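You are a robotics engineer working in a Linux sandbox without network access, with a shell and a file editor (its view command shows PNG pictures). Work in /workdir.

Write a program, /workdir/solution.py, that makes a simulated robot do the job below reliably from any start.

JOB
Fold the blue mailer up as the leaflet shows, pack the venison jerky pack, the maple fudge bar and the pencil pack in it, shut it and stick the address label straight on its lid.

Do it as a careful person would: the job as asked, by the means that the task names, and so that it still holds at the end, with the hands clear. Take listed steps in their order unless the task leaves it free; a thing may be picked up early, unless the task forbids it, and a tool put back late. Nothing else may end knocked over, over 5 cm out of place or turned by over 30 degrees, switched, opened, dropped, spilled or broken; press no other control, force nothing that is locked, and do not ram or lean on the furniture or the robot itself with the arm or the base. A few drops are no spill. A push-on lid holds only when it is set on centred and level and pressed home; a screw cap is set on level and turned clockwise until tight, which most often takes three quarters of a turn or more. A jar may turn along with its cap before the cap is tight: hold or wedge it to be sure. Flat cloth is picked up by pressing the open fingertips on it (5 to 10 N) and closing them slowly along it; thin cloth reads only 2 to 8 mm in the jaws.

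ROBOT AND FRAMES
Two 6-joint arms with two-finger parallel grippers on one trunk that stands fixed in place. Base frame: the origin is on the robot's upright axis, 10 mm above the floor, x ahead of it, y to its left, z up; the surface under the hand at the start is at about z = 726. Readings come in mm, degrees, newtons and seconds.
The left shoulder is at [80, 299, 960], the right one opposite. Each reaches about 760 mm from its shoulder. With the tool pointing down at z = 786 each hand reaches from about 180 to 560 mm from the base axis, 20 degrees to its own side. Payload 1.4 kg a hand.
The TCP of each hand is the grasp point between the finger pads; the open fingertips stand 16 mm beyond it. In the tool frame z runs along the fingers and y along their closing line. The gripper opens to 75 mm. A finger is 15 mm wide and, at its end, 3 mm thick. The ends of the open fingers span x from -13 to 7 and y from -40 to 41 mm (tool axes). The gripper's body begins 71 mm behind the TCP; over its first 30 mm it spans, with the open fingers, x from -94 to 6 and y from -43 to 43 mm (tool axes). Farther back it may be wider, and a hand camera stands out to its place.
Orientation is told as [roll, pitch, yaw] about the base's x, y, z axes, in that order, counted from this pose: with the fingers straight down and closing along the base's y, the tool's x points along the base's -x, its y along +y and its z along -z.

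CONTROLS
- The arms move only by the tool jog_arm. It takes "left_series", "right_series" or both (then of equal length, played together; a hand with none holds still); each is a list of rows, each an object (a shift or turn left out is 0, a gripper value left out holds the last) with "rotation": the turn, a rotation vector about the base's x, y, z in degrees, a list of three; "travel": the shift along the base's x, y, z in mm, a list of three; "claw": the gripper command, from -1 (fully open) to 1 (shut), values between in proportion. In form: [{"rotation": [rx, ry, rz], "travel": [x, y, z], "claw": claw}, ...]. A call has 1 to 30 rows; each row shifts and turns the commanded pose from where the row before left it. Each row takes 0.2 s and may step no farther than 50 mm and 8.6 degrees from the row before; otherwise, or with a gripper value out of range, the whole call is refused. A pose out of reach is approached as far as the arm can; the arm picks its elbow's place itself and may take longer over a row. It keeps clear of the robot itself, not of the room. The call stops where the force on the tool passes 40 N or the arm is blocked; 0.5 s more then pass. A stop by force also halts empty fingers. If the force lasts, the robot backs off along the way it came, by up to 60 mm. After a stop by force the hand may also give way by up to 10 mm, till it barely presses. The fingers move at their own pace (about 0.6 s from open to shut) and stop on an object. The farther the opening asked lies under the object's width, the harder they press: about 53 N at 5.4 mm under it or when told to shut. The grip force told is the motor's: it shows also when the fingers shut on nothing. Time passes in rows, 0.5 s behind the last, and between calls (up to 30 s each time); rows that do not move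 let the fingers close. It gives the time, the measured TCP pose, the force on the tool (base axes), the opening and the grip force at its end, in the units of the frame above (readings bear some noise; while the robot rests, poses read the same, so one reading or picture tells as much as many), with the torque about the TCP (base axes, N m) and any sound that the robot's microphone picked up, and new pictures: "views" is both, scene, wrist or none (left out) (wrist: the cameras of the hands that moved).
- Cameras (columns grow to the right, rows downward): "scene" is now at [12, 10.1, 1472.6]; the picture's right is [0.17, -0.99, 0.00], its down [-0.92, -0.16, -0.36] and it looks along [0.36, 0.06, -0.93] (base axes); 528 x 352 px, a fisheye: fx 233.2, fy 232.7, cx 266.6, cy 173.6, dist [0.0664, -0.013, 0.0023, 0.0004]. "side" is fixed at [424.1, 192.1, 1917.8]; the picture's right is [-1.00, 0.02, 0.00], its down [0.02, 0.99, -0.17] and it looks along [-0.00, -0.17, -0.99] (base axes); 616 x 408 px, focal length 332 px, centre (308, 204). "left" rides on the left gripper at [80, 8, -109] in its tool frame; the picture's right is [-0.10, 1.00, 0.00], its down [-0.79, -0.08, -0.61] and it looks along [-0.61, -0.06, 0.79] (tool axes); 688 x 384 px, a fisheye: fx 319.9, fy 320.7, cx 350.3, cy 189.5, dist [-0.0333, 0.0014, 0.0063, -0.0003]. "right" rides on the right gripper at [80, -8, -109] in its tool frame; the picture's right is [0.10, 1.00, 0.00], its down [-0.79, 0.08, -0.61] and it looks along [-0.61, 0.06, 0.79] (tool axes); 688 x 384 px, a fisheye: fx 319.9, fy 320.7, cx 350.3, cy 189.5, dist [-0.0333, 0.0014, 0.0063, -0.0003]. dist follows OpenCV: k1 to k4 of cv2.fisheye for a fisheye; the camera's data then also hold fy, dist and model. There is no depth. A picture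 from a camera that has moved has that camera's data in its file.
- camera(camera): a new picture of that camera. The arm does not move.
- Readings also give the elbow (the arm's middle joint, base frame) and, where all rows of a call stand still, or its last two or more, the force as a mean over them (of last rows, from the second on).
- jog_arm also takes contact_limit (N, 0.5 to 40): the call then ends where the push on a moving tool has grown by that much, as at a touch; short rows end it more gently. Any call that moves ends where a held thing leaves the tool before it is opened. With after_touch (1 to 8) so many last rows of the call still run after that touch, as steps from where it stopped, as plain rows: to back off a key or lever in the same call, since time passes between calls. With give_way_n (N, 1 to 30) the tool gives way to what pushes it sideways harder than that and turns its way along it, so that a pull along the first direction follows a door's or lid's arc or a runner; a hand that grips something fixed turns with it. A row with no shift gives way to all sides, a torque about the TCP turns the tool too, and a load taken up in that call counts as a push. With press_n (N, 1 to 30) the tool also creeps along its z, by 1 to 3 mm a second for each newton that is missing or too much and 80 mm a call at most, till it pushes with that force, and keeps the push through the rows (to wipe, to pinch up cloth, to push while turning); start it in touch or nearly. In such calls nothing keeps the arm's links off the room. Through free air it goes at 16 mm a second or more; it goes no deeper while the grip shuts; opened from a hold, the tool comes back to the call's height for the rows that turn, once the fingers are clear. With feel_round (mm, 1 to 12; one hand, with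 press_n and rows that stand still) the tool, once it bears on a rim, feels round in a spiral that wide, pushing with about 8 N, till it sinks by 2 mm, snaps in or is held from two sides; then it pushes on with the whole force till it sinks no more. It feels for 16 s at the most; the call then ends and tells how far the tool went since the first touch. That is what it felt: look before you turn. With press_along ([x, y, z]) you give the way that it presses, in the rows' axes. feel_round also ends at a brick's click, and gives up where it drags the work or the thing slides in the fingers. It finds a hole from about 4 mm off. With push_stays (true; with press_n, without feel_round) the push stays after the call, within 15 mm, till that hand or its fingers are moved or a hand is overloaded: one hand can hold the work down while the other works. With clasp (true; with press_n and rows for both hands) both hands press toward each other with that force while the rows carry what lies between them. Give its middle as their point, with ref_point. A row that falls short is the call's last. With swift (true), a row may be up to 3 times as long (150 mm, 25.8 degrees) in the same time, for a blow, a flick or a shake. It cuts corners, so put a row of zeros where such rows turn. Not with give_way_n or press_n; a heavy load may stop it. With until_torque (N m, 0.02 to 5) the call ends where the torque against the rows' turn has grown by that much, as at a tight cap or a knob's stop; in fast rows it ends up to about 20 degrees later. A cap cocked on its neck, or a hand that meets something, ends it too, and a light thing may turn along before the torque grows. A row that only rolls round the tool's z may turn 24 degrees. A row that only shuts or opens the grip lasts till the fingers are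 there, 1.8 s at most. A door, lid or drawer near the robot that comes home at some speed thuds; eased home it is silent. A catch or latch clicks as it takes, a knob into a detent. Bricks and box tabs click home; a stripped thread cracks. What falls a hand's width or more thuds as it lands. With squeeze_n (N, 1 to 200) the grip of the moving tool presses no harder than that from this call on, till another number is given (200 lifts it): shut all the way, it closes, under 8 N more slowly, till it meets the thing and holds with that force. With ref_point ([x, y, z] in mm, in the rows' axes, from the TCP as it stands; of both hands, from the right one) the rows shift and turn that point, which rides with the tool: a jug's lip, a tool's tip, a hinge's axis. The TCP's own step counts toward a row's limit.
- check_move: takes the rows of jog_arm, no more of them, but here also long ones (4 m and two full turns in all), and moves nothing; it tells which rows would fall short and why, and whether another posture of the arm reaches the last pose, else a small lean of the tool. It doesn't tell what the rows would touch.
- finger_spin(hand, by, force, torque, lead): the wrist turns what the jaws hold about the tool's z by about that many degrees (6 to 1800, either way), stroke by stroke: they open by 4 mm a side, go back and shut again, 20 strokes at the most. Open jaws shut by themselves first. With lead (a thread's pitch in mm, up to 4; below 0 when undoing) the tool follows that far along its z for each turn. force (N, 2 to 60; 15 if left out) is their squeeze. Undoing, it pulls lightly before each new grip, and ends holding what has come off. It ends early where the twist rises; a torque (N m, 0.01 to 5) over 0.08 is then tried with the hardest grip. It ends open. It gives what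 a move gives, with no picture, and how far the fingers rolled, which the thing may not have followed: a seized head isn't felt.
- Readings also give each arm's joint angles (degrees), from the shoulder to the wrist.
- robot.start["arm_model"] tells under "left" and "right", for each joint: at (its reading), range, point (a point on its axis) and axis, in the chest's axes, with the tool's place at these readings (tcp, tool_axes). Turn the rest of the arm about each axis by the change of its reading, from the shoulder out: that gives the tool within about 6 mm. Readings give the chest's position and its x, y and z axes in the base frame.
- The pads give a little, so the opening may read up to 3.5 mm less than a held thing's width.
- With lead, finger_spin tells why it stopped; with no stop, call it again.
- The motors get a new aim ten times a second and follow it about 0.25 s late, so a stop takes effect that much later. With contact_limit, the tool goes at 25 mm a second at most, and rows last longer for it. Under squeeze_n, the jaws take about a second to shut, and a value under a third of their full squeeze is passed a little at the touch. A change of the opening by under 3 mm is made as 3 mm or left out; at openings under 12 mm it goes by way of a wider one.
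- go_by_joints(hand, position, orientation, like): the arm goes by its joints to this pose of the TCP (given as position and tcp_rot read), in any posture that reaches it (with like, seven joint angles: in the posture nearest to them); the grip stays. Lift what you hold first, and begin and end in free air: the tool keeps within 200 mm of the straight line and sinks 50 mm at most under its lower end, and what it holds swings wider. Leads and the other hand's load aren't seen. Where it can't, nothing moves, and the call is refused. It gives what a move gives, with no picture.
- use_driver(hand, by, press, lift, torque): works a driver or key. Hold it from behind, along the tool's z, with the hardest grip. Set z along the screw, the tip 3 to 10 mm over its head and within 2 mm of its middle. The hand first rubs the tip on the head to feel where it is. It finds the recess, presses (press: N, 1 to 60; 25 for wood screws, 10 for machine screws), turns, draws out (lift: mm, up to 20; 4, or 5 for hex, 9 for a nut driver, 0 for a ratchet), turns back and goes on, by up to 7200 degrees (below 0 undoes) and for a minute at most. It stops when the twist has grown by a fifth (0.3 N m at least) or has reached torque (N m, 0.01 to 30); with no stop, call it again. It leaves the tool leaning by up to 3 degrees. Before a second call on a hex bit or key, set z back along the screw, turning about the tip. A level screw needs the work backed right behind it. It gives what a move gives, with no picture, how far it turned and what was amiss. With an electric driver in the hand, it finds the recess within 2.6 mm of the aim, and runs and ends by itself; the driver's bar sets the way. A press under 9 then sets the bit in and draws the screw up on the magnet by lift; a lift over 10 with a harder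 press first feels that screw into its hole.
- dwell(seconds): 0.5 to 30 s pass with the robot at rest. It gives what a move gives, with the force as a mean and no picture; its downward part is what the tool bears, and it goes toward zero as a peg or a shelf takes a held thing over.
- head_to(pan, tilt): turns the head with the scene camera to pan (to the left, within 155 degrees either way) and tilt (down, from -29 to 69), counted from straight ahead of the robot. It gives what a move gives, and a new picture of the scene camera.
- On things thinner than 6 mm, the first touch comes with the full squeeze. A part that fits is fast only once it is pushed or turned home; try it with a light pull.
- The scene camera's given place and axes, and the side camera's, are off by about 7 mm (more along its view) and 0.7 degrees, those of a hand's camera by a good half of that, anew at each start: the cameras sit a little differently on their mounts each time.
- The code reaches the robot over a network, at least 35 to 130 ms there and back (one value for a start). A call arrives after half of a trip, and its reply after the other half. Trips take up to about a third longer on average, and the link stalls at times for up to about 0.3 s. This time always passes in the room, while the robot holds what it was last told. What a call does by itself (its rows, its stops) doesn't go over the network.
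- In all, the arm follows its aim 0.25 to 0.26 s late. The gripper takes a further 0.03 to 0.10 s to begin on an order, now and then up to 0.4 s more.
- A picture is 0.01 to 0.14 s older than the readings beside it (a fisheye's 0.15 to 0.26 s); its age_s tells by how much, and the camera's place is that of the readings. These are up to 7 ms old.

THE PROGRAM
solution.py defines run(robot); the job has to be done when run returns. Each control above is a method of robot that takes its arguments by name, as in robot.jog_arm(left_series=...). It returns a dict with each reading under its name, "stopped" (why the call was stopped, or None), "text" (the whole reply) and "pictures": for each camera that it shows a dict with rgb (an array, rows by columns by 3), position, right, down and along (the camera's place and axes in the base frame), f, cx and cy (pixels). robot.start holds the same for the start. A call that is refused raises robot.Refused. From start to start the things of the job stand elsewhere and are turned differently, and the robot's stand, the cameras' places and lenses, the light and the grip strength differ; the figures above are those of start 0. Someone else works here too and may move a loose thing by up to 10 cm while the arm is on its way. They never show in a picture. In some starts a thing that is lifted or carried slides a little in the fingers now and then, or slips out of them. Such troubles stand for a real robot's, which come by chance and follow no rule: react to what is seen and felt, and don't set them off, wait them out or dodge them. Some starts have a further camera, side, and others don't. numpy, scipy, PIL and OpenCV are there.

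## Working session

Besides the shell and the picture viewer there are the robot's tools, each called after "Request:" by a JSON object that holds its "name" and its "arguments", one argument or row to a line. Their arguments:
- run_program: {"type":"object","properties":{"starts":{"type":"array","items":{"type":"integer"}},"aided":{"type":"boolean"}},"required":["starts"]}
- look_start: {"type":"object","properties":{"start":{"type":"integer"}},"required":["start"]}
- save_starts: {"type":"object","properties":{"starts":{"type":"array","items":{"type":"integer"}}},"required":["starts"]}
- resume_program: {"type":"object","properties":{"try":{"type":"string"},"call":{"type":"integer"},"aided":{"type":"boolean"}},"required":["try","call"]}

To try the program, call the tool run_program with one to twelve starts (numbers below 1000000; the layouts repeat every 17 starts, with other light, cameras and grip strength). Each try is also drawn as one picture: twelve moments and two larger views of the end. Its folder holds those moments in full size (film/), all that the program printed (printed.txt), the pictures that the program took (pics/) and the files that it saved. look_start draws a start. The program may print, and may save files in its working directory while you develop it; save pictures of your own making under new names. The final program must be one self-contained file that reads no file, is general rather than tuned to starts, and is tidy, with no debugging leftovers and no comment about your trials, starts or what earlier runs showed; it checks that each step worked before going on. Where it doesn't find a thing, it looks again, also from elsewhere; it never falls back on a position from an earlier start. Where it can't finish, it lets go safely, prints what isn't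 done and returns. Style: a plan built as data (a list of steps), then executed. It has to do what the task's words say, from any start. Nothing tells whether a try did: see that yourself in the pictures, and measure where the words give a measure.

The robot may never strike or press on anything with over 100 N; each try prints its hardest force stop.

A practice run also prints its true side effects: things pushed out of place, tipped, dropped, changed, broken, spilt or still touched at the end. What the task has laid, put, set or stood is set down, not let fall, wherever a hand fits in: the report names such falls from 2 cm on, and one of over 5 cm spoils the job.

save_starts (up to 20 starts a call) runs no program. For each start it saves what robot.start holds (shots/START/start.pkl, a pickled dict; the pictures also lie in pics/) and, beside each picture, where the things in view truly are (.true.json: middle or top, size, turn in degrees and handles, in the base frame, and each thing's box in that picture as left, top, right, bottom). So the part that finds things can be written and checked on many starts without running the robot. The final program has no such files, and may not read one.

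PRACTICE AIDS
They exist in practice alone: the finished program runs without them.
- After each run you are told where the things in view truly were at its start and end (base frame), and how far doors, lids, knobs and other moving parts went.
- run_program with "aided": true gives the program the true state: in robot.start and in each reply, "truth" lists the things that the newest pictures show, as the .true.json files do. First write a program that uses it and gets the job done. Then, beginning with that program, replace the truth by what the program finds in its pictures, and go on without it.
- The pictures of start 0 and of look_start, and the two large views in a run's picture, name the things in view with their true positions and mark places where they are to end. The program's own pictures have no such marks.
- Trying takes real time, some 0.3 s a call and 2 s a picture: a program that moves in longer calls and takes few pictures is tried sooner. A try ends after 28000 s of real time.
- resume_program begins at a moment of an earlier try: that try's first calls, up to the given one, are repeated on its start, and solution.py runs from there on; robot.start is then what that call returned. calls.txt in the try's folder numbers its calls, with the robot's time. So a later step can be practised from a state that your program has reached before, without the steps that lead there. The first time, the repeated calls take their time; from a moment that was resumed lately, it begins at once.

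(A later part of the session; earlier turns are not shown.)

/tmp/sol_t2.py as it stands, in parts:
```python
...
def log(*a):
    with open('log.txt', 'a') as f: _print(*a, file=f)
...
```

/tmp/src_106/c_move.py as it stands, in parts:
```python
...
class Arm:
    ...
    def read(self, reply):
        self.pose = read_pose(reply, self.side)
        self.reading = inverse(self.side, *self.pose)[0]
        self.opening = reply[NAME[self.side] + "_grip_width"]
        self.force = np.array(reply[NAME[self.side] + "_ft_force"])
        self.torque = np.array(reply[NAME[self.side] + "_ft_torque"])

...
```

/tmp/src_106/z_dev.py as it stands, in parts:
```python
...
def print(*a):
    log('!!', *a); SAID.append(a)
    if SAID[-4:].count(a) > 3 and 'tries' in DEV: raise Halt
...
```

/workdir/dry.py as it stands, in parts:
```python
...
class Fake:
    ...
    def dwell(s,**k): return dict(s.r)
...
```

```bash
cd /workdir && sed -n 400,540p src/e_job.py; cat /tmp/pp.py; cat t0.py; cat mk.py
```

```text
    def note(self, fact):
        self.facts.add(fact)

    def listen(self):
        self.clicks = 0

    def either(self, *ways):
        """Carry out the first list of acts that has ample room, or else the one that has most."""
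        self.carry_out(max(ways, key=lambda acts: min(20, Needs(acts).spare(self.belief.frame, self))))

    def until(self, test, *ways):
        """Try one list of acts after the other till the test holds."""
        for acts in ways:
            if not test(self):
                self.carry_out(acts)

    def bear_down(self, side, force):
        """Press down with this force; how far the joints must be wound up for it is felt on the way."""
        self.move(Aim(side, push=down(force - 8)))
        self.move(Aim(side, push=down(force - 8 + np.clip(force - norm(self.arms[side].force), 0, 12)), rows=2))

    def has_arrived(self, side, way, slack):
        """Whether the hand has got as far along this way as it was to go."""
        return self.arms[side].lag @ self.belief.frame.axes @ way < slack

    def arrived(self, side, way, slack):
        if not self.has_arrived(side, way, slack):
            raise Trouble(f"something is in the {NAME[side]} hand's way")

    def holds(self, side, widths, what):
        if not widths[0] <= self.arms[side].opening <= widths[1]:
            self.taken = None
            raise Trouble(f"the {NAME[side]} hand does not hold {what}")

    def grip(self, sides, squeeze, widths, what, jaws=0):
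        """Close the jaws, wait till they stand still, and check the width of what they hold.
        A jolt that stops the call meanwhile matters only if a hand has backed off from it."""
        places = [self.place_of(side) for side in sides]
        for _ in range(8):
            before = [self.arms[side].opening for side in sides]
            try:
                self.move([Aim(side, jaws=jaws, rows=2) for side in sides], squeeze_n=squeeze)
            except Trouble:
                if not np.allclose(places, [self.place_of(side) for side in sides], atol=6):
                    raise
            if np.allclose(before, [self.arms[side].opening for side in sides], atol=0.35):
                break
        for side in sides:
            self.holds(side, widths, what)

    def take(self, thing, aim, frame, squeeze, widths):
        self.confirmed = None
        self.grip([aim.side], squeeze, widths, f"the {thing.name}")
        self.taken = Hold(thing, aim, frame)

    def release(self, aim):
        self.move(aim, squeeze_n=200)
        self.set_down.add(self.taken.thing)
        self.taken = None

    def put_back(self):
        _, aim, frame = self.taken
        self.travel(backed(aim, 120, jaws=None), frame=frame)
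        self.move(backed(aim, 2, jaws=None, pace=10), backed(aim, 2, jaws=60, rows=4), backed(aim, 120, jaws=60), frame=frame)

    def draw_clear(self, side, laden):
        """If the hand is close to something, move it a little along the freest way."""
        arm, posture = self.arms[side], self.posture(side)
        clearance = self.clearance_test(side, arm.opening)
        tips = [posture.tcp + posture.rot @ [0, y * arm.opening / 2, 12] for y in SIDES]

        def freedom(shift):
            way = [inverse(side, posture.tcp + share * shift, posture.rot) for share in (0.3, 0.6, 1)]
            crossed = sum(card_depth(tip, shift[None], *self.belief.poses())[0] < 1.2 for tip in tips)
            spare = sum(min(clearance(joints), 15) + 5 * min(margin, 0) for joints, margin in way)
            return spare - 60 * crossed - norm(shift[:2]) / 3

        if clearance(inverse(side, *posture[:2])[0]) < 12:
            ways = [UP, -posture.rot[:, 2], (0, -side, 0), (0, -2 * side, -0.8), (-1, 0, 0), (-1, 0, -0.8), (-1, -side, 0)]
            shift = max((35 * np.add(way, UP) for way in (ways[:1] if laden else ways)), key=freedom)
            self.move(Aim(side, self.place_of(side, ROOM) + shift @ ROOM.axes, pace=10), frame=ROOM)

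    def withdraw(self):
        """Let go of the mailer and draw the hands away from it.  A hand that has a firm hold goes last."""
        for side, arm in sorted(self.arms.items(), key=lambda item: item[1].opening - item[1].wanted.jaws):
            laden = self.taken and self.taken.aim.side == side
            if not laden:
                with suppress(Trouble):
                    self.move(Aim(side, point=TIP, push=NO_PUSH),
                              Aim(side, jaws=min(OPEN, arm.opening + 14) * (arm.opening > 1), rows=2), squeeze_n=200)
            for _ in range(3):
                with suppress(Trouble):
                    self.draw_clear(side, laden)

    # ---- steps

    def carry_out(self, acts):
        for verb, arguments, options in acts:
            getattr(self, verb)(*arguments, **options)

    def is_done(self, step):
        folded = all(low <= self.belief.angle(part) <= high for part, (low, high) in step.folds.items())
        return folded and (step.test is None or step.test(self))

    def attempt(self, step, later):
        if "calibrated" in self.facts and not self.taken:
            self.make_room([step, *later])
        acts, self.views = step.acts(self), None
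        self.carry_out(acts)

    def achieve(self, step, later):
        """Attempt a step till a look at the mailer shows that it is done."""
        self.attempts, self.doubted, known = -1, [], len(self.facts)
        for _ in range(3 * ATTEMPTS):
            try:
                if "calibrated" in self.facts and not self.views:
                    self.inspect({part: None for some in [step, *step.rests_on] for part in some.folds})
                if self.is_done(step):
                    return True
                self.attempts += 1
                if self.attempts >= (ATTEMPTS if step.vital else 1) + 2 * (len(self.facts) - known):
                    break
                self.attempt(next((earlier for earlier in step.rests_on if not self.is_done(earlier)), step), later)
            except (Trouble, *UNREADABLE) as trouble:
                print(f"{step.name}: {trouble}")
                self.views = None
                self.withdraw()
        if self.taken:
            with suppress(Trouble):
                self.put_back()
        return False

    def perform(self, plan):
        """Carry the steps out in their order; returns those that are not done."""
        undone = []
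        for number, step in enumerate(plan):
            if any(earlier.vital for earlier in undone) or not self.achieve(step, plan[number + 1:number + 9]):
                undone.append(step)
        return undone
import sys,cv2,numpy as np
d='/workdir/runs/'+sys.argv[1].replace('_','_start')+'/pics/'
cols=int(sys.argv[2]); tiles=[]
for n in sys.argv[3:]:
    im=cv2.imread(d+n+'.png')
    im=cv2.resize(im[70:204,130:370] if 'scene' in n else im,(430,240),interpolation=cv2.INTER_CUBIC if 'scene' in n else cv2.INTER_AREA)
    cv2.putText(im,n,(4,16),0,0.55,(0,0,255),2); tiles.append(im)
while len(tiles)%cols: tiles.append(np.zeros_like(tiles[0]))
cv2.imwrite('/workdir/v/a.png',np.vstack([np.hstack(tiles[i:i+cols]) for i in range(0,len(tiles),cols)]))
import pickle,glob,time,sys
exec(''.join(open(f).read() for f in sorted(glob.glob('/workdir/src/[a-y]_*.py'))))
np.set_printoptions(precision=2,suppress=True,linewidth=200)
def mounts(S):
    out={}
    for s in SIDES:
        p,R=read_pose(S,s); e,A=given_pose(S['pictures'][NAME[s]]); out[s]=((e-p)@R,R.T@A)
    return out
def views(B,d,F={}):
    q={s:inverse(s,*read_pose(d,s))[0] for s in SIDES}; Z=np.zeros(3)
    balls=np.vstack([arm_balls(forward(s,B.from_reading(s,q[s],F.get(s,Z))),d[NAME[s]+'_grip_width']) for s in SIDES])
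    V=[View(s,d['pictures'][n],q.get(s),F.get(s,Z)) for s,n in NAME.items() if n in d['pictures']]
    for v in V: B.place(v); v.mask_robot(balls)
    return V
def load(p): return [pickle.load(open(f,'rb')) for f in sorted(glob.glob(p))]
def draw(B,v,sc=1):
    im=cv2.resize(np.ascontiguousarray(v.picture['rgb'][:,:,::-1]),None,fx=sc,fy=sc,interpolation=cv2.INTER_CUBIC)
    i,P,g,f=v.match_edges(*B.poses(),3)
    for q,x in zip(v.project(P),f): cv2.circle(im,tuple(np.int32(((q+.5)*sc-.5)*16)),16,(0,0,255) if np.isnan(x) else (0,255,0) if abs(x)<1.2 else (0,255,255),-1,cv2.LINE_AA,4)
    return im
def mont(ims,cols,sc=1):
    H=max(i.shape[0] for i in ims);W=max(i.shape[1] for i in ims); M=np.zeros((-(-len(ims)//cols)*H,cols*W,3),np.uint8)
    for k,im in enumerate(ims): M[k//cols*H:k//cols*H+im.shape[0],k%cols*W:k%cols*W+im.shape[1]]=im
    cv2.imwrite('/workdir/v/a.png',cv2.resize(M,None,fx=sc,fy=sc,interpolation=cv2.INTER_AREA))
TN={'front':'front wall','back':'back wall','lid':'lid','tuck':'tuck flap','front ear':'front ear','back ear':'back ear','wing':'lid wing','outer':'outer wall','ridge':'wall top','inner':'inner wall'}
def tname(p): return 'blue mailer '+(TN[p] if isinstance(p,str) else NAME[p[1]]+' '+TN[p[0]])
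def bel(st):
    B=Belief(None); B.mounts,B.mean,B.cov=pickle.load(open(f'/workdir/v/b{st}.pkl','rb')); return B
def pic(f,B=None):
    d=pickle.load(open(f,'rb'))
    if B is None: B=Belief(d['mounts']); B.mean=d['mean'].copy(); B.fix_errors()
    v=View(d['side'],d['picture'],d['reading'],d['push'],d['cast']); B.place(v); v.mask_robot(d['balls']); v.T=d['T']; return B,v
"""mk.py [final] [from=RUN_startN:STEP] [stop=N] [tries=N] [film=3,4] [cams=-1,1]"""
import sys,glob,base64,zlib,py_compile
F=sorted(glob.glob('/workdir/src/[a-y]_*.py')); s=''.join(open(f).read() for f in F); D={}; X=''
for a in sys.argv[1:]:
    k,_,v=a.partition('=')
    if k=='from':
        r,st=v.split(':'); st,_,i=st.partition('.'); f=sorted(glob.glob(f'/workdir/runs/{r.replace("_","_start")}/state_{int(st):02d}_*.pkl'))[int(i or 0)]
        D['state']=base64.b64encode(zlib.compress(open(f,'rb').read())).decode(); print('resume',f.split('/')[-2],'call',int(f[:-4].split('_')[-1]))
    elif k=='exp': X=open(v).read()
    elif k!='final': D[k]=eval(v+',') if k in('film','cams') else eval(v)
if 'final' not in sys.argv: s+='\nDEV = %r\n'%D+open('/workdir/src/z_dev.py').read()+X
open('/workdir/solution.py','w').write(s); py_compile.compile('/workdir/solution.py',doraise=True)
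import runpy; runpy.run_path('/workdir/solution.py')
```

```bash
cd /workdir && ./py /tmp/pp.py 106_3032 2 000_scene 005_scene 008_left 041_right; cp v/a.png v/b.png; ls runs/106_start3033/pics | grep png | head -40 | tr '\n' ' '
```

```text
000_left.png 000_right.png 000_scene.png 000_side.png 001_scene.png 005_scene.png 008_left.png 010_left.png 012_left.png 015_left.png 018_left.png 020_left.png 022_left.png 025_left.png 028_left.png 030_left.png 033_left.png 035_left.png 039_scene.png 041_right.png 044_right.png 046_right.png 049_right.png 051_right.png 053_right.png 056_right.png 058_right.png 061_right.png 063_right.png 065_right.png 068_right.png 071_scene.png 075_scene.png 078_left.png 080_left.png 082_left.png 085_left.png 087_left.png 089_left.png 092_left.png 
```

View /workdir/v/b.png

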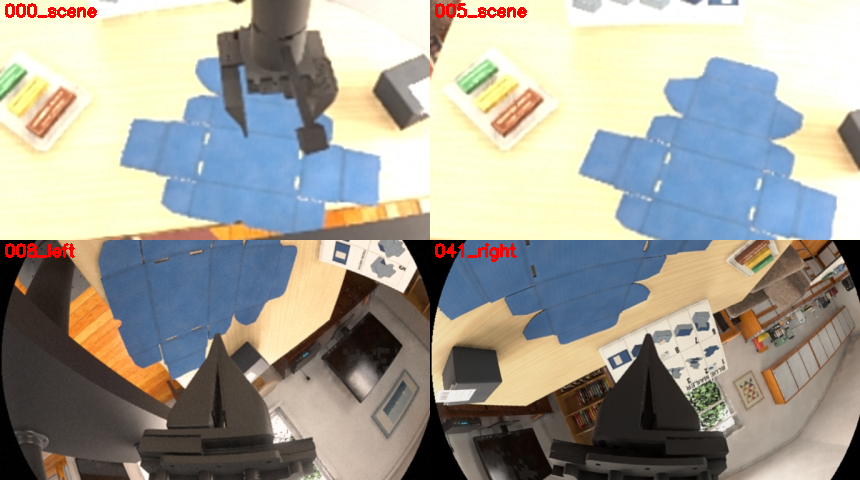

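```bash
cd /workdir && cat > /tmp/pf.py <<'E'
import sys,cv2,numpy as np
cols=int(sys.argv[1]); sc=float(sys.argv[2]); tiles=[]
for a in sys.argv[3:]:
    r,n=a.split(':')
    im=cv2.imread('/workdir/runs/'+r.replace('_','_start')+'/pics/'+n+'.png')
    t=np.zeros((384,688,3),np.uint8); t[:im.shape[0],:im.shape[1]]=im[:384,:688]
    t=cv2.resize(t,None,fx=sc,fy=sc,interpolation=cv2.INTER_AREA)
    cv2.putText(t,a,(4,16),0,0.5,(0,0,255),2); tiles.append(t)
while len(tiles)%cols: tiles.append(np.zeros_like(tiles[0]))
cv2.imwrite('/workdir/v/a.png',np.vstack([np.hstack(tiles[i:i+cols]) for i in range(0,len(tiles),cols)]))
E
./py /tmp/pf.py 3 0.75 106_3032:005_scene 106_3033:005_scene 106_3033:010_left 106_3033:041_right 106_3033:044_right 106_3033:046_right 106_3033:051_right 106_3033:056_right 106_3033:063_right; cat src/z_dev.py; grep -n "def picture" -A22 src/c_move.py
```

```text
# ================================================================ development wrapper
import pickle, base64, zlib, time, traceback
np.set_printoptions(precision=1, suppress=True, linewidth=220)
TN = {'front': 'front wall', 'back': 'back wall', 'lid': 'lid', 'tuck': 'tuck flap', 'front ear': 'front ear', 'back ear': 'back ear', 'wing': 'lid wing', 'outer': 'outer wall', 'ridge': 'wall top', 'inner': 'inner wall'}
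def tname(p): return 'blue mailer ' + (TN[p] if isinstance(p, str) else NAME[p[1]] + ' ' + TN[p[0]])
def short(n): return ''.join(w[0] for w in n.split()[2:])
def log(*a):
    with open('log.txt', 'a') as f: _print(*a, file=f)
_print = print
def print(*a):
    log('!!', *a); SAID.append(a)
    if SAID[-4:].count(a) > 3 and 'tries' in DEV: raise Halt
SAID = []
class Halt(BaseException): pass
_Job = Job
class Job(_Job):
    n = 0; t = 0; T = {}; cur = None; attempts = 0
    def call(self, control, **k):
        r = super().call(control, **k); self.n += 1; self.t = r.get('t', self.t); out = []
        for t in r.get('truth') or []:
            old = self.T.get(t['name'], {})
            if 'now' in t:
                if abs(t['now'] - old.get('now', 0)) > 1.5: out.append('%s=%.0f' % (short(t['name']), t['now']))
            elif 'tilt' in t and old and any(t[k] != old[k] for k in ('centre', 'yaw', 'tilt')): out.insert(0, '%s%s y%.0f t%s' % (t['name'][:4], [int(x) for x in t['centre']], t['yaw'], t['tilt']))
            self.T[t['name']] = t
        if r.get('stopped') or 'out of reach' in r['text']: out.append(str([l[:160] for l in r['text'].split('\n') if 'stopped' in l or 'reach' in l][:2])); open('text%03d.txt' % self.n, 'w').write(r['text'] + repr(k))
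        if r.get('heard'): out.append('heard ' + str(r['heard']))
        if out: log('     ', self.n, ' '.join(out))
        return r
    def move(self, *steps, frame=None, **k):
        F = frame or self.belief.frame
        try: return super().move(*steps, frame=frame, **k)
        finally:
            for s in sorted({a.side for st in steps for a in ([st] if isinstance(st, Aim) else st)}):
                a = self.arms[s]; w = forward(s, self.belief.from_reading(s, a.wanted.reading, a.wanted.push)); p = self.place_of(s, F)
                log('  ', self.n, 't%.0f' % self.t, NAME[s][0], p, 'err', p - F.to_local(w.tcp + w.rot @ a.wanted.point), 'F', a.force @ F.axes, 'g', a.opening)
            if self.cur in DEV.get('film', ()):
                for s in DEV.get('cams', SIDES): self.picture(s)
    def play(self, rows, **k):
        rows = list(rows); cur = {s: a.wanted for s, a in self.arms.items()}; m = 99
        for row in rows:
            cur.update(row); A, B = [arm_balls(forward(s, cur[s].reading), hand_balls(round(cur[s].jaws))) for s in SIDES]
            m = min(m, (cdist(A[:, :3], B[:, :3]) - B[:, 3] - A[:, 3:]).min())
        if m < 18: log('   arms %.0f' % m)
        return super().play(rows, **k)
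    def picture(self, side):
        v = super().picture(side)
        if 'fake' not in self.robot.start:
            pickle.dump(dict(side=side, picture=v.picture, reading=v.reading, push=v.push, cast=self.casts[side], balls=np.vstack([self.balls(LEFT), self.balls(RIGHT)]), mean=self.belief.mean.copy(), mounts=self.belief.mounts, T=dict(self.T), step=self.cur), open('p%03d_%s.pkl' % (self.n, NAME[side][0]), 'wb'))
        return v
    def report(self, tag):
        B = self.belief; t = self.T.get('blue mailer'); f = np.r_[B.frame.origin, B.frame.yaw]
        log('  ', self.n, tag, f, 'err', f - [*t['centre'], t['yaw']] + [0, 0, 1, 0] if t else '', ' '.join('%s %.0f/%.0f' % (short(tname(p)), B.angle(p), self.T.get(tname(p), {}).get('now', np.nan)) for p in PARTS[1:] if abs(B.angle(p) - self.T.get(tname(p), {}).get('now', 0)) > 3), 'fit %.2f' % FIT[0])
    def peek(self, *a):
        try: super().peek(*a)
        finally: self.report('peek')
    def inspect(self, *a):
        try: super().inspect(*a)
        finally: self.report('inspect %.2f' % self.belief.agreement(self.views or []))
    def spot(self, thing, view):
        f = super().spot(thing, view); t = self.T.get(thing.name)
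        log('  ', self.n, 'spot', thing.name[:5], NAME[view.side][0], f and (np.r_[f.origin[:2] - t['centre'][:2], wrap(f.yaw - t['yaw'], 180)] if t else np.r_[f.origin, f.yaw])); return f
    def settle(self, side):
        if 'travel' in [f.name for f in traceback.extract_stack()]: log('!! settle', NAME[side], self.n, self.arms[side].lag)
        super().settle(side)
    def shift(self, c):
        log('   drag to', c.end.origin, round(c.end.yaw), 'bow', c.bow); super().shift(c)
    def haul(self, aims, acts):
        bp = self.better_place
        def f(n, e):
            g = bp(n, e); F = g.end if g else self.belief.frame
            if g: log('   drag to', F.origin, '%.0fH' % F.yaw, 'bow', g.bow)
            log('   spare %.0f' % n[0].spare(F, self), 'lying %.0f' % self.clutter.distance(card_points(*panel_poses(F, self.belief.mean[88:]))).min()); del self.better_place; return g
        self.better_place = f; super().haul(aims, acts)
    def make_room(self, coming):
        super().make_room(coming); log('   spare %.0f' % Needs(coming[0].acts(self), coming[0].sweeps).spare(self.belief.frame, self), 'lying %.0f' % self.clutter.distance(card_points(*self.belief.poses())).min())
    def perform(self, plan):
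        left = super().perform(plan); T = self.T
        if T:
            F = Frame(T['blue mailer']['centre'], T['blue mailer']['yaw'])
            log('!! END t%.0f clicks %d' % (self.t, self.clicks), *['%s%s y%.0f t%s' % (n.name[:3], np.int32(F.to_local(np.array(T[n.name]['centre']))).tolist(), wrap(T[n.name]['yaw'] - F.yaw, 180), T[n.name]['tilt']) for n in [*PACKS, LABEL]], *['%s=%.0f' % (short(n), t['now']) for n, t in T.items() if 'now' in t and abs(t['now'] - 90) > 4])
        return left
    def attempt(self, step, later):
        self.cur = PLAN.index(step)
        S = {k: v for k, v in vars(self).items() if k not in ('robot', 'views', 'arms', 'belief', 'places', 'facts', 'taken', 'set_down', 'doubted')}; S['facts'] = [getattr(f, 'name', f) for f in self.facts]
        S['clutter'] = np.int16(self.clutter.heights); S['T'] = dict(self.T)
        pickle.dump((S, vars(self.belief), {s: {**vars(a), 'wanted': tuple(a.wanted)} for s, a in self.arms.items()}, {k.name: (f.origin, f.yaw) for k, f in self.places.items()}), open('state_%02d_%03d.pkl' % (self.cur, self.n), 'wb'))
        log('== %d %s  call %d t%.0f' % (self.cur, step.name, self.n, self.t))
        if self.cur >= DEV.get('stop', 99): raise Halt
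        TRIES[self.cur] = TRIES.get(self.cur, 0) + 1
        if TRIES[self.cur] > DEV.get('tries', 19) + 2 * ('pack' in step.name): raise Halt
        super().attempt(step, later)
FIT = [0]; TRIES = {}
_update = Belief.update
def _upd(self, *a):
    FIT[0] = _update(self, *a); return FIT[0]
Belief.update = _upd
def restore(job, state):
    S, B, A, P = state; vars(job).update(S); vars(job.belief).update(B); job.clutter = Clutter(job.clutter, job.belief.table)
    for s in SIDES: vars(job.arms[s]).update(A[s]); job.arms[s].wanted = Row(*A[s]['wanted'])
    N = {t.name: t for t in [*PACKS, LABEL]}; job.places = {N[k]: Frame(*f) for k, f in P.items()}; job.facts = {N.get(f, f) for f in job.facts}; job.taken = None; job.set_down = set(job.facts); job.attempts = 0; job.clicks = DEV.get('clicks', job.clicks)
_run = run
def run(robot):
    try:
        if 'state' not in DEV: return _run(robot)
        job = Job.__new__(Job); job.robot = robot; job.belief = Belief(None); job.arms = {s: Arm.__new__(Arm) for s in SIDES}; job.views = type('V', (list,), {'__bool__': lambda s: True})(); job.earlier = None
        restore(job, pickle.loads(zlib.decompress(base64.b64decode(DEV['state']))))
        job.earlier = job.belief.mean.copy()
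        if 'experiment' in globals(): return experiment(job)
        for step in job.perform(PLAN[DEV.get('at', job.cur):]): print('Not done:', step.name)
    except Halt: log('!! halt')
    except Exception: log(traceback.format_exc()); _print("CRASHED, see log.txt")
149:    def picture(self, side):
150-        picture = self.call("camera", camera=NAME[side])["pictures"][NAME[side]]
151-        arm = self.arms.get(side)
152-        view = View(side, picture, arm and arm.reading, arm and arm.wanted.push, self.casts[side])
153-        self.belief.place(view)
154-        view.mask_robot(np.vstack([self.balls(LEFT), self.balls(RIGHT)]))
155-        return view
156-
157-    def play(self, rows, **options):
158-        """Send rows, each a dict by side.  Where a call merely ends early or falls short, it is taken up again."""
159-        rows, hitches = list(rows), 0
160-        while rows:
161-            series, numbers, done = {side: [] for row in rows for side in row}, [], 0
162-            while done < len(rows) and len(numbers) < 30:
163-                steps = {side: self.arms[side].step(rows[done].get(side, self.arms[side].wanted)) for side in series}
164-                for side in series:
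165-                    series[side].append(steps[side][0])
166-                numbers.append(done)
167-                done += all(arrived for _, arrived in steps.values())
168-            reply = self.call("jog_arm", **{NAME[side] + "_series": series[side] for side in series}, **options)
169-            let_go = re.search(r"stopped in row (\d+).*held thing left", reply["text"])
170-            short = re.search(r"(\w+) hand out of reach.*?row (\d+).*?short by ([\d.]+) mm", reply["text"])
171-            if reply["stopped"]:
```

View /workdir/v/a.png

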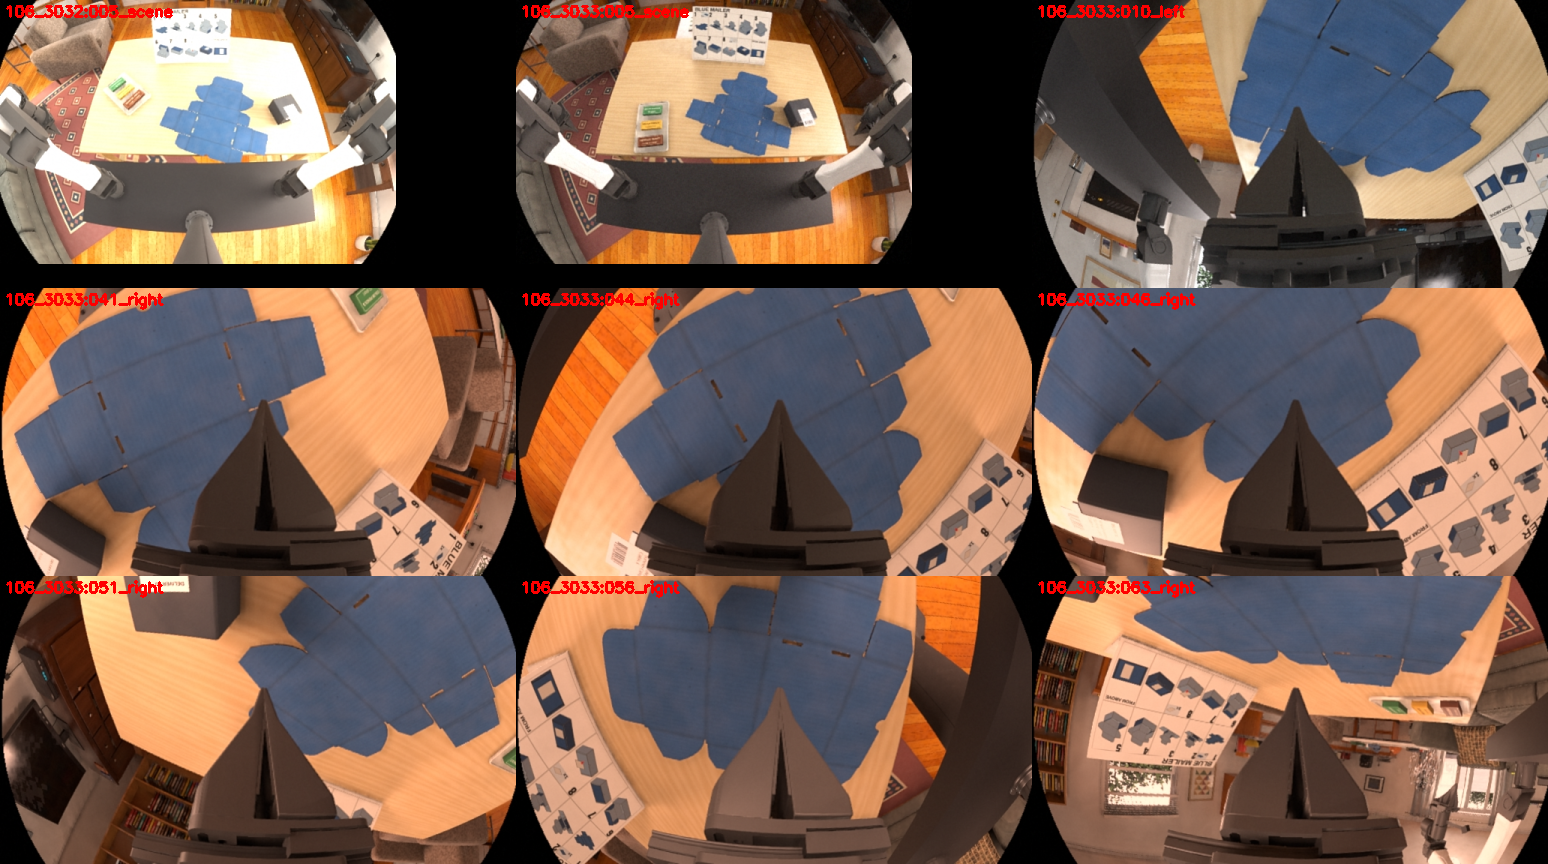

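```bash
cd /workdir && grep -n "label" -i src/f_plan.py | head -40; sed -n '/^# .*label/,$p' src/f_plan.py | head -120
```

```text
8:ONE_CARD, ONE_LABEL = (0.7, 9), (0.15, 3)
479:def peel_label(aim, frame):
480:    """Bend the end that overhangs the feeder up with one finger, pinch it, and peel the label off."""
486:    return [*approach(LABEL, aim, frame, 60),
489:            take(LABEL, aim, frame, 200, ONE_LABEL),
493:def lay_label(aim):
494:    """Lower the label till its far end lies on the lid, pin that end, let go, and press the rest down."""
495:    side, spots = aim.side, [np.array([LABEL_U, v, 76]) for v in (30, 0, -30)]
498:        return Aim(side, [LABEL_U, v, z], rot_x(lean) @ aim.rot, point=aim.point, **more)
502:            holds(side, ONE_LABEL, "the label"), peek(-side),
512:def stick_label(job):
514:        return lay_label(job.taken.aim)
515:    if LABEL not in job.places:
516:        return [look_for(LABEL)]
517:    frame = job.places[LABEL]
521:    return peel_label(aim, frame) + lay_label(aim)
524:def is_labelled(job):
527:    labels = [find_label(view, job.belief.table + LABEL_LEVEL, where, yaws) for view in job.views]
528:    return any(label and abs(wrap(label.yaw - frame.yaw)) < 10 for label in labels)
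531:LABEL_U = 20
555:    Step("stick the address label on the lid", stick_label, test=is_labelled),
```

```bash
cd /workdir && wc -l runs/106_start3029/calls.txt; head -3 runs/106_start3029/calls.txt | cut -c1-300; grep -n "squeeze" runs/106_start3029/calls.txt | tail -30 | cut -c1-200; cat runs/106_start3029/pics/008_left.json | head -c 900
```

```text
750 runs/106_start3029/calls.txt
1 1.3 s head_to
2 4.0 s jog_arm
3 8.4 s jog_arm
{"position": [335.4, 283.7, 1024.7], "right": [0.848, -0.2001, 0.4908], "down": [-0.5193, -0.4988, 0.6938], "along": [0.106, -0.8433, -0.5269], "f": 319.9, "cx": 350.3, "cy": 189.5, "fy": 320.7, "dist": [-0.0333, 0.0014, 0.0063, -0.0003], "model": "fisheye", "age_s": 0.191}
```

```bash
cd /workdir && sed -n 478,562p src/f_plan.py; grep -n "^def approach" -A16 src/f_plan.py; ls runs/106_start3029/pics | grep png | awk -F_ '$1>400 && $1<560' | tr '\n' ' '
```

```text
def peel_label(aim, frame):
    """Bend the end that overhangs the feeder up with one finger, pinch it, and peel the label off."""
    end = swing(np.array([0, -14, 0]), [0, -1, 0])

    def raising(angle, jaws, **more):
        return aim._replace(at=end(angle, 28) + rot_x(30) @ [0, jaws / 2 + 1, -16], **more)

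    return [*approach(LABEL, aim, frame, 60),
            go(aim._replace(pace=15), *[raising(angle, aim.jaws, pace=4) for angle in (0, 18, 36)],
               raising(60, 0, rows=3)._replace(jaws=24), pause(aim.side, 0.4), frame=frame),
            take(LABEL, aim, frame, 200, ONE_LABEL),
            go(*[Aim(aim.side, [0, v, z], pace=3) for v, z in ((-18, 19), (-10, 29), (0, 54), (0, 100))], frame=frame)]


def lay_label(aim):
    """Lower the label till its far end lies on the lid, pin that end, let go, and press the rest down."""
    side, spots = aim.side, [np.array([LABEL_U, v, 76]) for v in (30, 0, -30)]

    def holding(v, z, lean=30, **more):
        return Aim(side, [LABEL_U, v, z], rot_x(lean) @ aim.rot, point=aim.point, **more)

    return [fly(holding(-30, 180, 15), load=[(-25, 0, 50, 45)]),
            fly(Aim(-side, [-side * 90, 10, 140], hold_rot(-side * 90, 0, -side * 30), 0, CORNER)),
            holds(side, ONE_LABEL, "the label"), peek(-side),
            go(holding(-21, 121), holding(-23, 102, pace=4), holding(-26, 90, pace=3)),
            go(Aim(-side, spots[0] + 25 * UP)), press(-side, spots[0], 8),
            release(holding(-26, 93, jaws=12, rows=4)),
            go(holding(-70, 103, pace=4), holding(-85, 125), holding(-85, 150, 15)._replace(at=[side * 140, -70, 150])),
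            *[some for last, spot in zip(spots, spots[1:]) for some in (
                lift_off(-side, last, 20), press(-side, spot, 8), go(pause(-side, 0.6)))],
            lift_off(-side, spots[-1], 60)]


def stick_label(job):
    if job.taken:
        return lay_label(job.taken.aim)
    if LABEL not in job.places:
        return [look_for(LABEL)]
    frame = job.places[LABEL]
    side = nearer_hand(frame)
    aim, _ = job.easiest([Aim(side, np.array([0, -50, -2]), hold_rot(-side * 90, 30, side * tilt), 40, [-8, 0, 16])
                          for tilt in (35, 28, 42, 20, 12)], frame, 130)
    return peel_label(aim, frame) + lay_label(aim)


def is_labelled(job):
    frame = job.belief.frame
    where, yaws = region(frame, [-55, -20], [55, 20]), frame.yaw + np.arange(-24, 25, 8)
    labels = [find_label(view, job.belief.table + LABEL_LEVEL, where, yaws) for view in job.views]
    return any(label and abs(wrap(label.yaw - frame.yaw)) < 10 for label in labels)


LABEL_U = 20
UPRIGHT, SHUT = (82, 98), {"lid": (85, 100), "tuck": (70, 125)}
WINGS_IN = Step("lead the lid's wings into the box", lower_lid, {"lid": (32, 100), **{("wing", side): (72, 150) for side in SIDES}})
FLAP_IN = Step("tuck the flap in", tuck_in, {"lid": (72, 100), "tuck": (75, 125)}, rests_on=[WINGS_IN])
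PLAN = [
    Step("find the blank and learn the arms' errors", lambda job: [calibrate()], test=lambda job: "calibrated" in job.facts),
    Step("lift the front wall's edge", start_front, {"front": (10, 120)}, sweeps=front_edge(40)),
    Step("fold the front wall up", fold_front, {"front": (82, 105), **{("front ear", side): (-60, 120) for side in SIDES}},
         sweeps=front_edge(90)),
    *[Step(f"fold the {NAME[side]} front ear in", partial(fold_front_ear, side), {("front ear", side): (70, 110)})
      for side in (RIGHT, LEFT)],
    *[step for side in (RIGHT, LEFT) for step in (
        Step(f"lift the {NAME[side]} back ear's edge", partial(start_back_ear, side), {("back ear", side): (10, 120)}),
        Step(f"fold the {NAME[side]} back ear in", partial(fold_back_ear, side), {("back ear", side): (70, 110)}))],
    Step("fold the back wall and the left wall", fold_left_wall, {"back": UPRIGHT, ("outer", LEFT): UPRIGHT}),
    Step("click the left wall's two tabs home", partial(press_tabs, LEFT), test=partial(is_seated, LEFT), vital=False),
    Step("fold the right wall", fold_right_wall, {("outer", RIGHT): UPRIGHT}),
    Step("click the right wall's two tabs home", partial(press_tabs, RIGHT), test=partial(is_seated, RIGHT), vital=False),
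    *[Step(f"pack the {pack.name}", partial(pack_in, pack), test=partial(is_packed, pack)) for pack in PACKS],
    WINGS_IN,
    Step("crease the tuck flap", crease_tuck, {"lid": (30, 100), "tuck": (14, 140)}, rests_on=[WINGS_IN]),
    Step("bend the tuck flap farther", curl_tuck, {"lid": (30, 100), "tuck": (33, 140)}, vital=False),
    FLAP_IN,
    Step("press the lid shut", press_lid, SHUT, rests_on=[WINGS_IN, FLAP_IN]),
    Step("stick the address label on the lid", stick_label, test=is_labelled),
    Step("leave the lid shut", press_lid, SHUT, rests_on=[WINGS_IN, FLAP_IN]),
]


def run(robot):
    for step in Job(robot).perform(PLAN):
        print("Not done:", step.name)
256:def approach(thing, aim, frame, nearest):
257-    """Come near a thing, and find it anew on the way."""
258-    return [fly(backed(aim, 120), frame=frame), sight(aim.side, thing),
259-            go(backed(aim, nearest), pause(aim.side, 0.4), frame=frame), sight(aim.side, thing)]
260-
261-
262-def slide(pack, start, distance, job):
263-    """Put the fingertips down on a pack or behind it, and slide it sideways."""
264-    frame = job.places[pack]
265-    aim, _ = job.easiest([Aim(nearer_hand(frame), np.array(start), rot_z(flip) @ hold_rot(0, lean), 55, CORNER)
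266-                          for lean in (10, 25, 35, 45) for flip in (0, 180)], frame, 40)
267-    slid = aim._replace(at=aim.at + [0, distance, 0])
268-    return [fly(backed(aim._replace(at=30 * UP), 40), frame=frame), sight(aim.side, pack),
269-            go(raised(aim, 40), aim._replace(pace=8), slid._replace(pace=6), slid._replace(at=slid.at + [0, -distance / 3, 40]),
270-               frame=frame),
271-            look_for(pack)]
272-
401_right.png 417_left.png 418_scene.png 419_right.png 423_left.png 424_right.png 434_left.png 435_scene.png 436_right.png 440_left.png 441_right.png 451_left.png 452_scene.png 453_right.png 457_left.png 458_right.png 472_left.png 473_scene.png 474_right.png 478_left.png 479_right.png 487_left.png 488_scene.png 489_right.png 492_right.png 494_right.png 503_left.png 504_scene.png 505_right.png 508_right.png 511_scene.png 513_right.png 515_right.png 517_right.png 519_right.png 521_right.png 523_right.png 525_left.png 527_left.png 529_left.png 531_left.png 533_left.png 535_left.png 540_left.png 541_scene.png 542_right.png 546_scene.png 548_right.png 550_right.png 552_right.png 554_right.png 556_right.png 558_right.png 
```

```bash
cd /workdir && ./py /tmp/pf.py 3 0.75 106_3029:492_right 106_3029:494_right 106_3029:505_right 106_3029:504_scene 106_3029:503_left 106_3029:508_right; sed -n 452,470p runs/106_start3029/calls.txt | tr '\n' ';'
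```

```text
452 873.5 s jog_arm;453 878.3 s jog_arm;454 878.4 s camera;455 880.0 s jog_arm;456 880.0 s camera;457 885.7 s jog_arm;458 886.9 s jog_arm;459 887.8 s jog_arm;460 889.0 s jog_arm;461 890.2 s jog_arm;462 892.1 s jog_arm;463 894.3 s jog_arm;464 898.9 s jog_arm;465 898.9 s camera;466 899.0 s camera;467 899.1 s camera;468 900.5 s jog_arm;469 905.7 s jog_arm;470 905.8 s camera;
```

View /workdir/v/a.png

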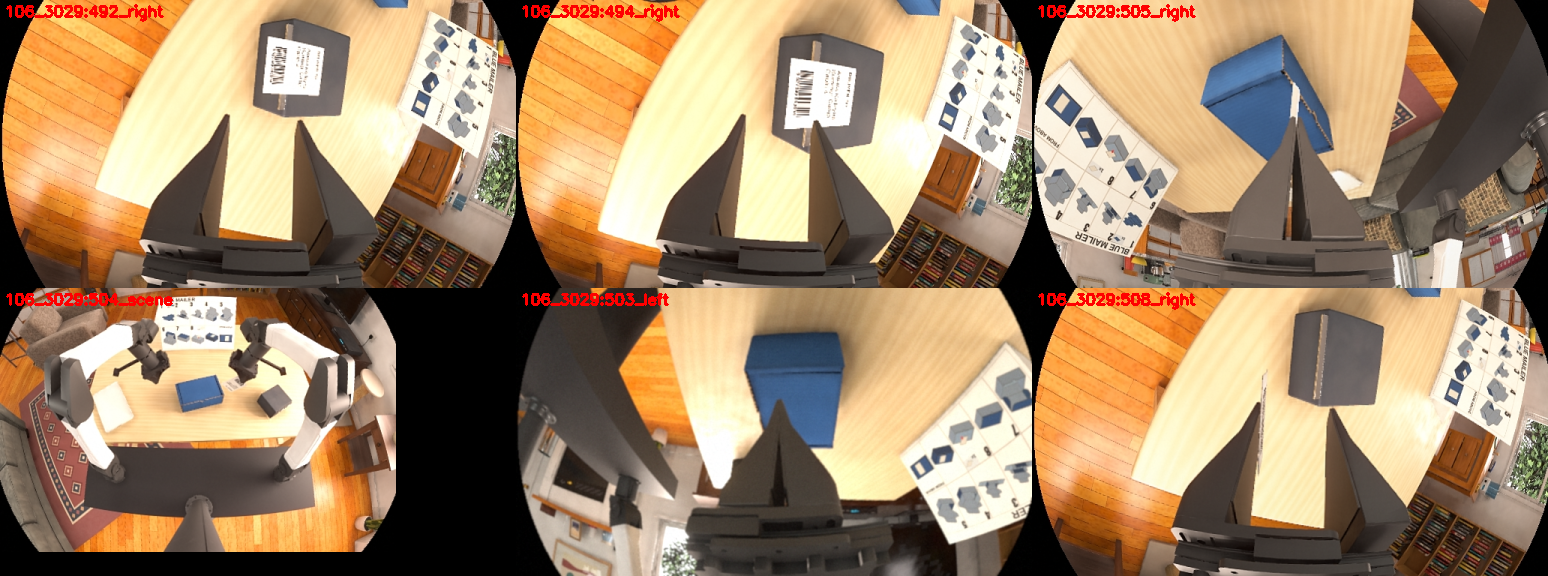

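```bash
cd /workdir && cat > solution.py <<'E'
def run(robot):
    print(robot.start["right_grip_width"], robot.start["right_finger_force"], robot.start["left_grip_width"], robot.start["left_finger_force"])
    out=[]
    for _ in range(12):
        r=robot.dwell(seconds=0.5); out.append((r["right_grip_width"], r["left_grip_width"]))
    print(out)
E
grep -h "R \[" runs/09[0-9]_start*/log.txt | head -1; python3 - <<'E'
import glob,re,collections
c=collections.Counter(); e=collections.Counter()
for f in glob.glob('/workdir/runs/*/log.txt'):
    s=open(f).read()
    i=s.find('== 21 stick')
    for m in re.finditer(r' g ([\d.]+)',s[:i] if i>0 else s):
        if float(m[1])<1: e[m[1]]+=1
    if i>0:
        for m in re.finditer(r' r \[.* g ([\d.]+)',s[i:]):
            if float(m[1])<1: c[m[1]]+=1
print(sorted(c.items())); print(sorted(e.items()))
E
```

```text
[('0.0', 168), ('0.2', 104), ('0.3', 183), ('0.4', 60)]
[('0.0', 13366), ('0.1', 1), ('0.2', 13), ('0.3', 26), ('0.4', 4), ('0.9', 6)]
```

Request:
{"name": "resume_program", "arguments": {
  "try": "106_start3029",
  "call": 459
}}

```text
start 3029: the program ran to its end; ended at 900 s after 12 calls; force stops 0; side effects: camp label is still touched; picture: runs/107_start3029/film.png
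truly, at the start (base frame, mm): blue mailer middle [375.0, 26.0, 732.0], turned -102.0 degrees; venison jerky pack middle [339.0, 407.0, 742.0], turned -55.0 degrees; blue mailer inside top [379.0, 25.0, 733.0], turned -102.0 degrees; maple fudge bar middle [406.0, 450.0, 742.0], turned -57.0 degrees; pencil pack middle [473.0, 494.0, 742.0], turned -59.0 degrees; address label middle [373.0, -387.0, 805.0], turned -59.0 degrees; blue mailer front wall middle [282.0, 47.0, 732.0], turned to 0.0 degrees (shut 90.0, open 0.0); blue mailer right front ear middle [257.0, -72.0, 732.0], turned to -0.0 degrees (shut 90.0, open 0.0); blue mailer right outer wall middle [346.0, -106.0, 732.0], turned to -0.0 degrees (shut 90.0, open 0.0); blue mailer left front ear middle [309.0, 165.0, 732.0], turned to -0.0 degrees (shut 90.0, open 0.0); blue mailer right wall top middle [337.0, -144.0, 732.0], turned to 0.0 degrees (shut 90.0, open 0.0); blue mailer left outer wall middle [404.0, 158.0, 732.0], turned to -0.0 degrees (shut 90.0, open 0.0); blue mailer back wall middle [468.0, 6.0, 732.0], turned to -0.0 degrees (shut 90.0, open 0.0); blue mailer right inner wall middle [329.0, -183.0, 732.0], turned to 0.0 degrees (shut 90.0, open 0.0); blue mailer left inner wall middle [421.0, 235.0, 732.0], turned to 0.0 degrees (shut 90.0, open 0.0); blue mailer right back ear middle [441.0, -113.0, 732.0], turned to 0.0 degrees (shut 90.0, open 0.0)
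truly, at the end (base frame, mm): blue mailer middle [448.0, 0.0, 732.0], turned -75.0 degrees; venison jerky pack middle [455.0, 5.0, 741.0], turned 106.0 degrees; blue mailer inside top [451.0, 1.0, 733.0], turned -75.0 degrees; maple fudge bar middle [454.0, 4.0, 757.0], turned 105.0 degrees; pencil pack middle [456.0, 5.0, 773.0], turned 105.0 degrees; address label middle [378.0, -383.0, 818.0], turned -58.0 degrees; label feeder middle [407.0, -365.0, 768.0], turned -59.0 degrees; treat tray middle [406.0, 450.0, 735.0], turned -57.0 degrees; blue mailer left wall top middle [422.0, 92.0, 805.0], turned to 91.7 degrees (shut 90.0, open 0.0); blue mailer left outer wall middle [421.0, 95.0, 768.0], turned to 89.6 degrees (shut 90.0, open 0.0); blue mailer left back ear middle [453.0, 100.0, 766.0], turned to 89.5 degrees (shut 90.0, open 0.0); blue mailer left lid wing middle [426.0, 85.0, 775.0], turned to 88.9 degrees (shut 90.0, open 0.0); blue mailer left inner wall middle [423.0, 88.0, 769.0], turned to 88.0 degrees (shut 90.0, open 0.0); blue mailer left front ear middle [391.0, 83.0, 767.0], turned to 89.5 degrees (shut 90.0, open 0.0); blue mailer right front ear middle [441.0, -100.0, 767.0], turned to 89.5 degrees (shut 90.0, open 0.0); blue mailer right wall top middle [473.0, -92.0, 805.0], turned to 91.2 degrees (shut 90.0, open 0.0)
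truly, parts that move: blue mailer front wall turns from 90 (shut) to 0 (open) degrees: 0 at the start, 0 to 147.6 on the way, 89.3 at the end; blue mailer right front ear turns from 90 (shut) to 0 (open) degrees: -0 at the start, -29.3 to 143.9 on the way, 89.5 at the end; blue mailer right outer wall turns from 90 (shut) to 0 (open) degrees: -0 at the start, -0 to 90.3 on the way, 89.6 at the end; blue mailer left front ear turns from 90 (shut) to 0 (open) degrees: -0 at the start, -29.3 to 143.8 on the way, 89.5 at the end; blue mailer right wall top turns from 90 (shut) to 0 (open) degrees: 0 at the start, 0 to 99.2 on the way, 91.2 at the end; blue mailer left outer wall turns from 90 (shut) to 0 (open) degrees: -0 at the start, -0 to 90.3 on the way, 89.6 at the end; blue mailer back wall turns from 90 (shut) to 0 (open) degrees: -0 at the start, -0 to 91.1 on the way, 91 at the end; blue mailer right inner wall turns from 90 (shut) to 0 (open) degrees: 0 at the start, 0 to 101.1 on the way, 88.2 at the end
0.1 55.8 0.0 42.1
[(0.1, 0.0), (0.1, 0.0), (0.1, 0.0), (0.1, 0.0), (0.1, 0.0), (0.1, 0.0), (0.1, 0.0), (0.1, 0.0), (0.1, 0.0), (0.1, 0.0), (0.1, 0.0), (0.1, 0.0)]
```

```bash
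cd /workdir && cp /tmp/solution_final_v3.py solution.py && cat > /tmp/c1.py <<'E'
import cv2,numpy as np,glob
np.set_printoptions(precision=2,suppress=True,linewidth=200)
def at(r,n,*pts):
    im=cv2.imread(f'/workdir/runs/{r}/pics/{n}.png')[...,::-1].astype(float)
    o=[]
    for x,y in pts:
        c=im[y-4:y+5,x-4:x+5].reshape(-1,3).mean(0); o.append((c.round(), round((c[2]-c[0])/(c[2]+c[0]+20),3)))
    print(r,n,o)
at('106_start3033','041_right',(200,130),(480,200),(320,300))
at('106_start3033','056_right',(300,100),(100,40),(320,300))
at('106_start3033','010_left',(420,100),(620,60),(320,300))
at('106_start3033','005_scene',(300,160),(230,110),(260,260))
at('106_start3032','005_scene',(285,175),(230,110),(260,260),(380,100))
E
./py /tmp/c1.py; ls shots | wc -l; ls shots | tr '\n' ' '; ls shots/0 shots/0/pics; df -h /workdir | tail -1
```

```text
106_start3033 041_right [(array([ 85.,  92., 114.]), np.float64(0.132)), (array([252., 170., 112.]), np.float64(-0.365)), (array([60., 44., 35.]), np.float64(-0.216))]
106_start3033 056_right [(array([66., 72., 90.]), np.float64(0.132)), (array([253., 170., 111.]), np.float64(-0.37)), (array([135., 100.,  84.]), np.float64(-0.215))]
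106_start3033 010_left [(array([ 55.,  82., 117.]), np.float64(0.322)), (array([191., 159., 117.]), np.float64(-0.228)), (array([41., 36., 33.]), np.float64(-0.082))]
106_start3033 005_scene [(array([ 72.,  99., 139.]), np.float64(0.29)), (array([251., 209., 157.]), np.float64(-0.221)), (array([57., 51., 49.]), np.float64(-0.063))]
106_start3032 005_scene [(array([117., 162., 212.]), np.float64(0.273)), (array([255., 255., 201.]), np.float64(-0.112)), (array([91., 84., 80.]), np.float64(-0.055)), (array([255., 255., 255.]), np.float64(0.0))]
17
0 1 10 11 12 13 14 15 16 2 3 4 5 6 7 8 9 shots/0:
pics
start.pkl

shots/0/pics:
000_left.json
000_left.png
000_left.true.json
000_right.json
000_right.png
000_right.true.json
000_scene.json
000_scene.png
000_scene.true.json
000_side.json
000_side.png
000_side.true.json
/dev/vda        252G   27G   56G  33% /
```

Request:
{"name": "save_starts", "arguments": {
  "starts": [5000,5001,5002,5003,5004,5005,5006,5007,5008,5009,5010,5011,5012,5013,5014,5015,5016,5017,3032,3033]
}}

```text
shots/5000: start.pkl, pics/000_scene.true.json, pics/000_right.true.json, pics/000_left.true.json, pics/000_side.true.json
shots/5001: start.pkl, pics/000_scene.true.json, pics/000_right.true.json, pics/000_left.true.json, pics/000_side.true.json
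shots/5002: start.pkl, pics/000_scene.true.json, pics/000_right.true.json, pics/000_left.true.json, pics/000_side.true.json
shots/5003: start.pkl, pics/000_scene.true.json, pics/000_right.true.json, pics/000_left.true.json, pics/000_side.true.json
shots/5004: start.pkl, pics/000_scene.true.json, pics/000_right.true.json, pics/000_left.true.json, pics/000_side.true.json
shots/5005: start.pkl, pics/000_scene.true.json, pics/000_right.true.json, pics/000_left.true.json, pics/000_side.true.json
shots/5006: start.pkl, pics/000_scene.true.json, pics/000_right.true.json, pics/000_left.true.json, pics/000_side.true.json
shots/5007: start.pkl, pics/000_scene.true.json, pics/000_right.true.json, pics/000_left.true.json, pics/000_side.true.json
shots/5008: start.pkl, pics/000_scene.true.json, pics/000_right.true.json, pics/000_left.true.json, pics/000_side.true.json
shots/5009: start.pkl, pics/000_scene.true.json, pics/000_right.true.json, pics/000_left.true.json, pics/000_side.true.json
shots/5010: start.pkl, pics/000_scene.true.json, pics/000_right.true.json, pics/000_left.true.json, pics/000_side.true.json
shots/5011: start.pkl, pics/000_scene.true.json, pics/000_right.true.json, pics/000_left.true.json, pics/000_side.true.json
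shots/5012: start.pkl, pics/000_scene.true.json, pics/000_right.true.json, pics/000_left.true.json, pics/000_side.true.json
shots/5013: start.pkl, pics/000_scene.true.json, pics/000_right.true.json, pics/000_left.true.json, pics/000_side.true.json
shots/5014: start.pkl, pics/000_scene.true.json, pics/000_right.true.json, pics/000_left.true.json, pics/000_side.true.json
shots/5015: start.pkl, pics/000_scene.true.json, pics/000_right.true.json, pics/000_left.true.json, pics/000_side.true.json
shots/5016: start.pkl, pics/000_scene.true.json, pics/000_right.true.json, pics/000_left.true.json, pics/000_side.true.json
shots/5017: start.pkl, pics/000_scene.true.json, pics/000_right.true.json, pics/000_left.true.json, pics/000_side.true.json
shots/3032: start.pkl, pics/000_scene.true.json, pics/000_right.true.json, pics/000_left.true.json, pics/000_side.true.json
shots/3033: start.pkl, pics/000_scene.true.json, pics/000_right.true.json, pics/000_left.true.json, pics/000_side.true.json
```

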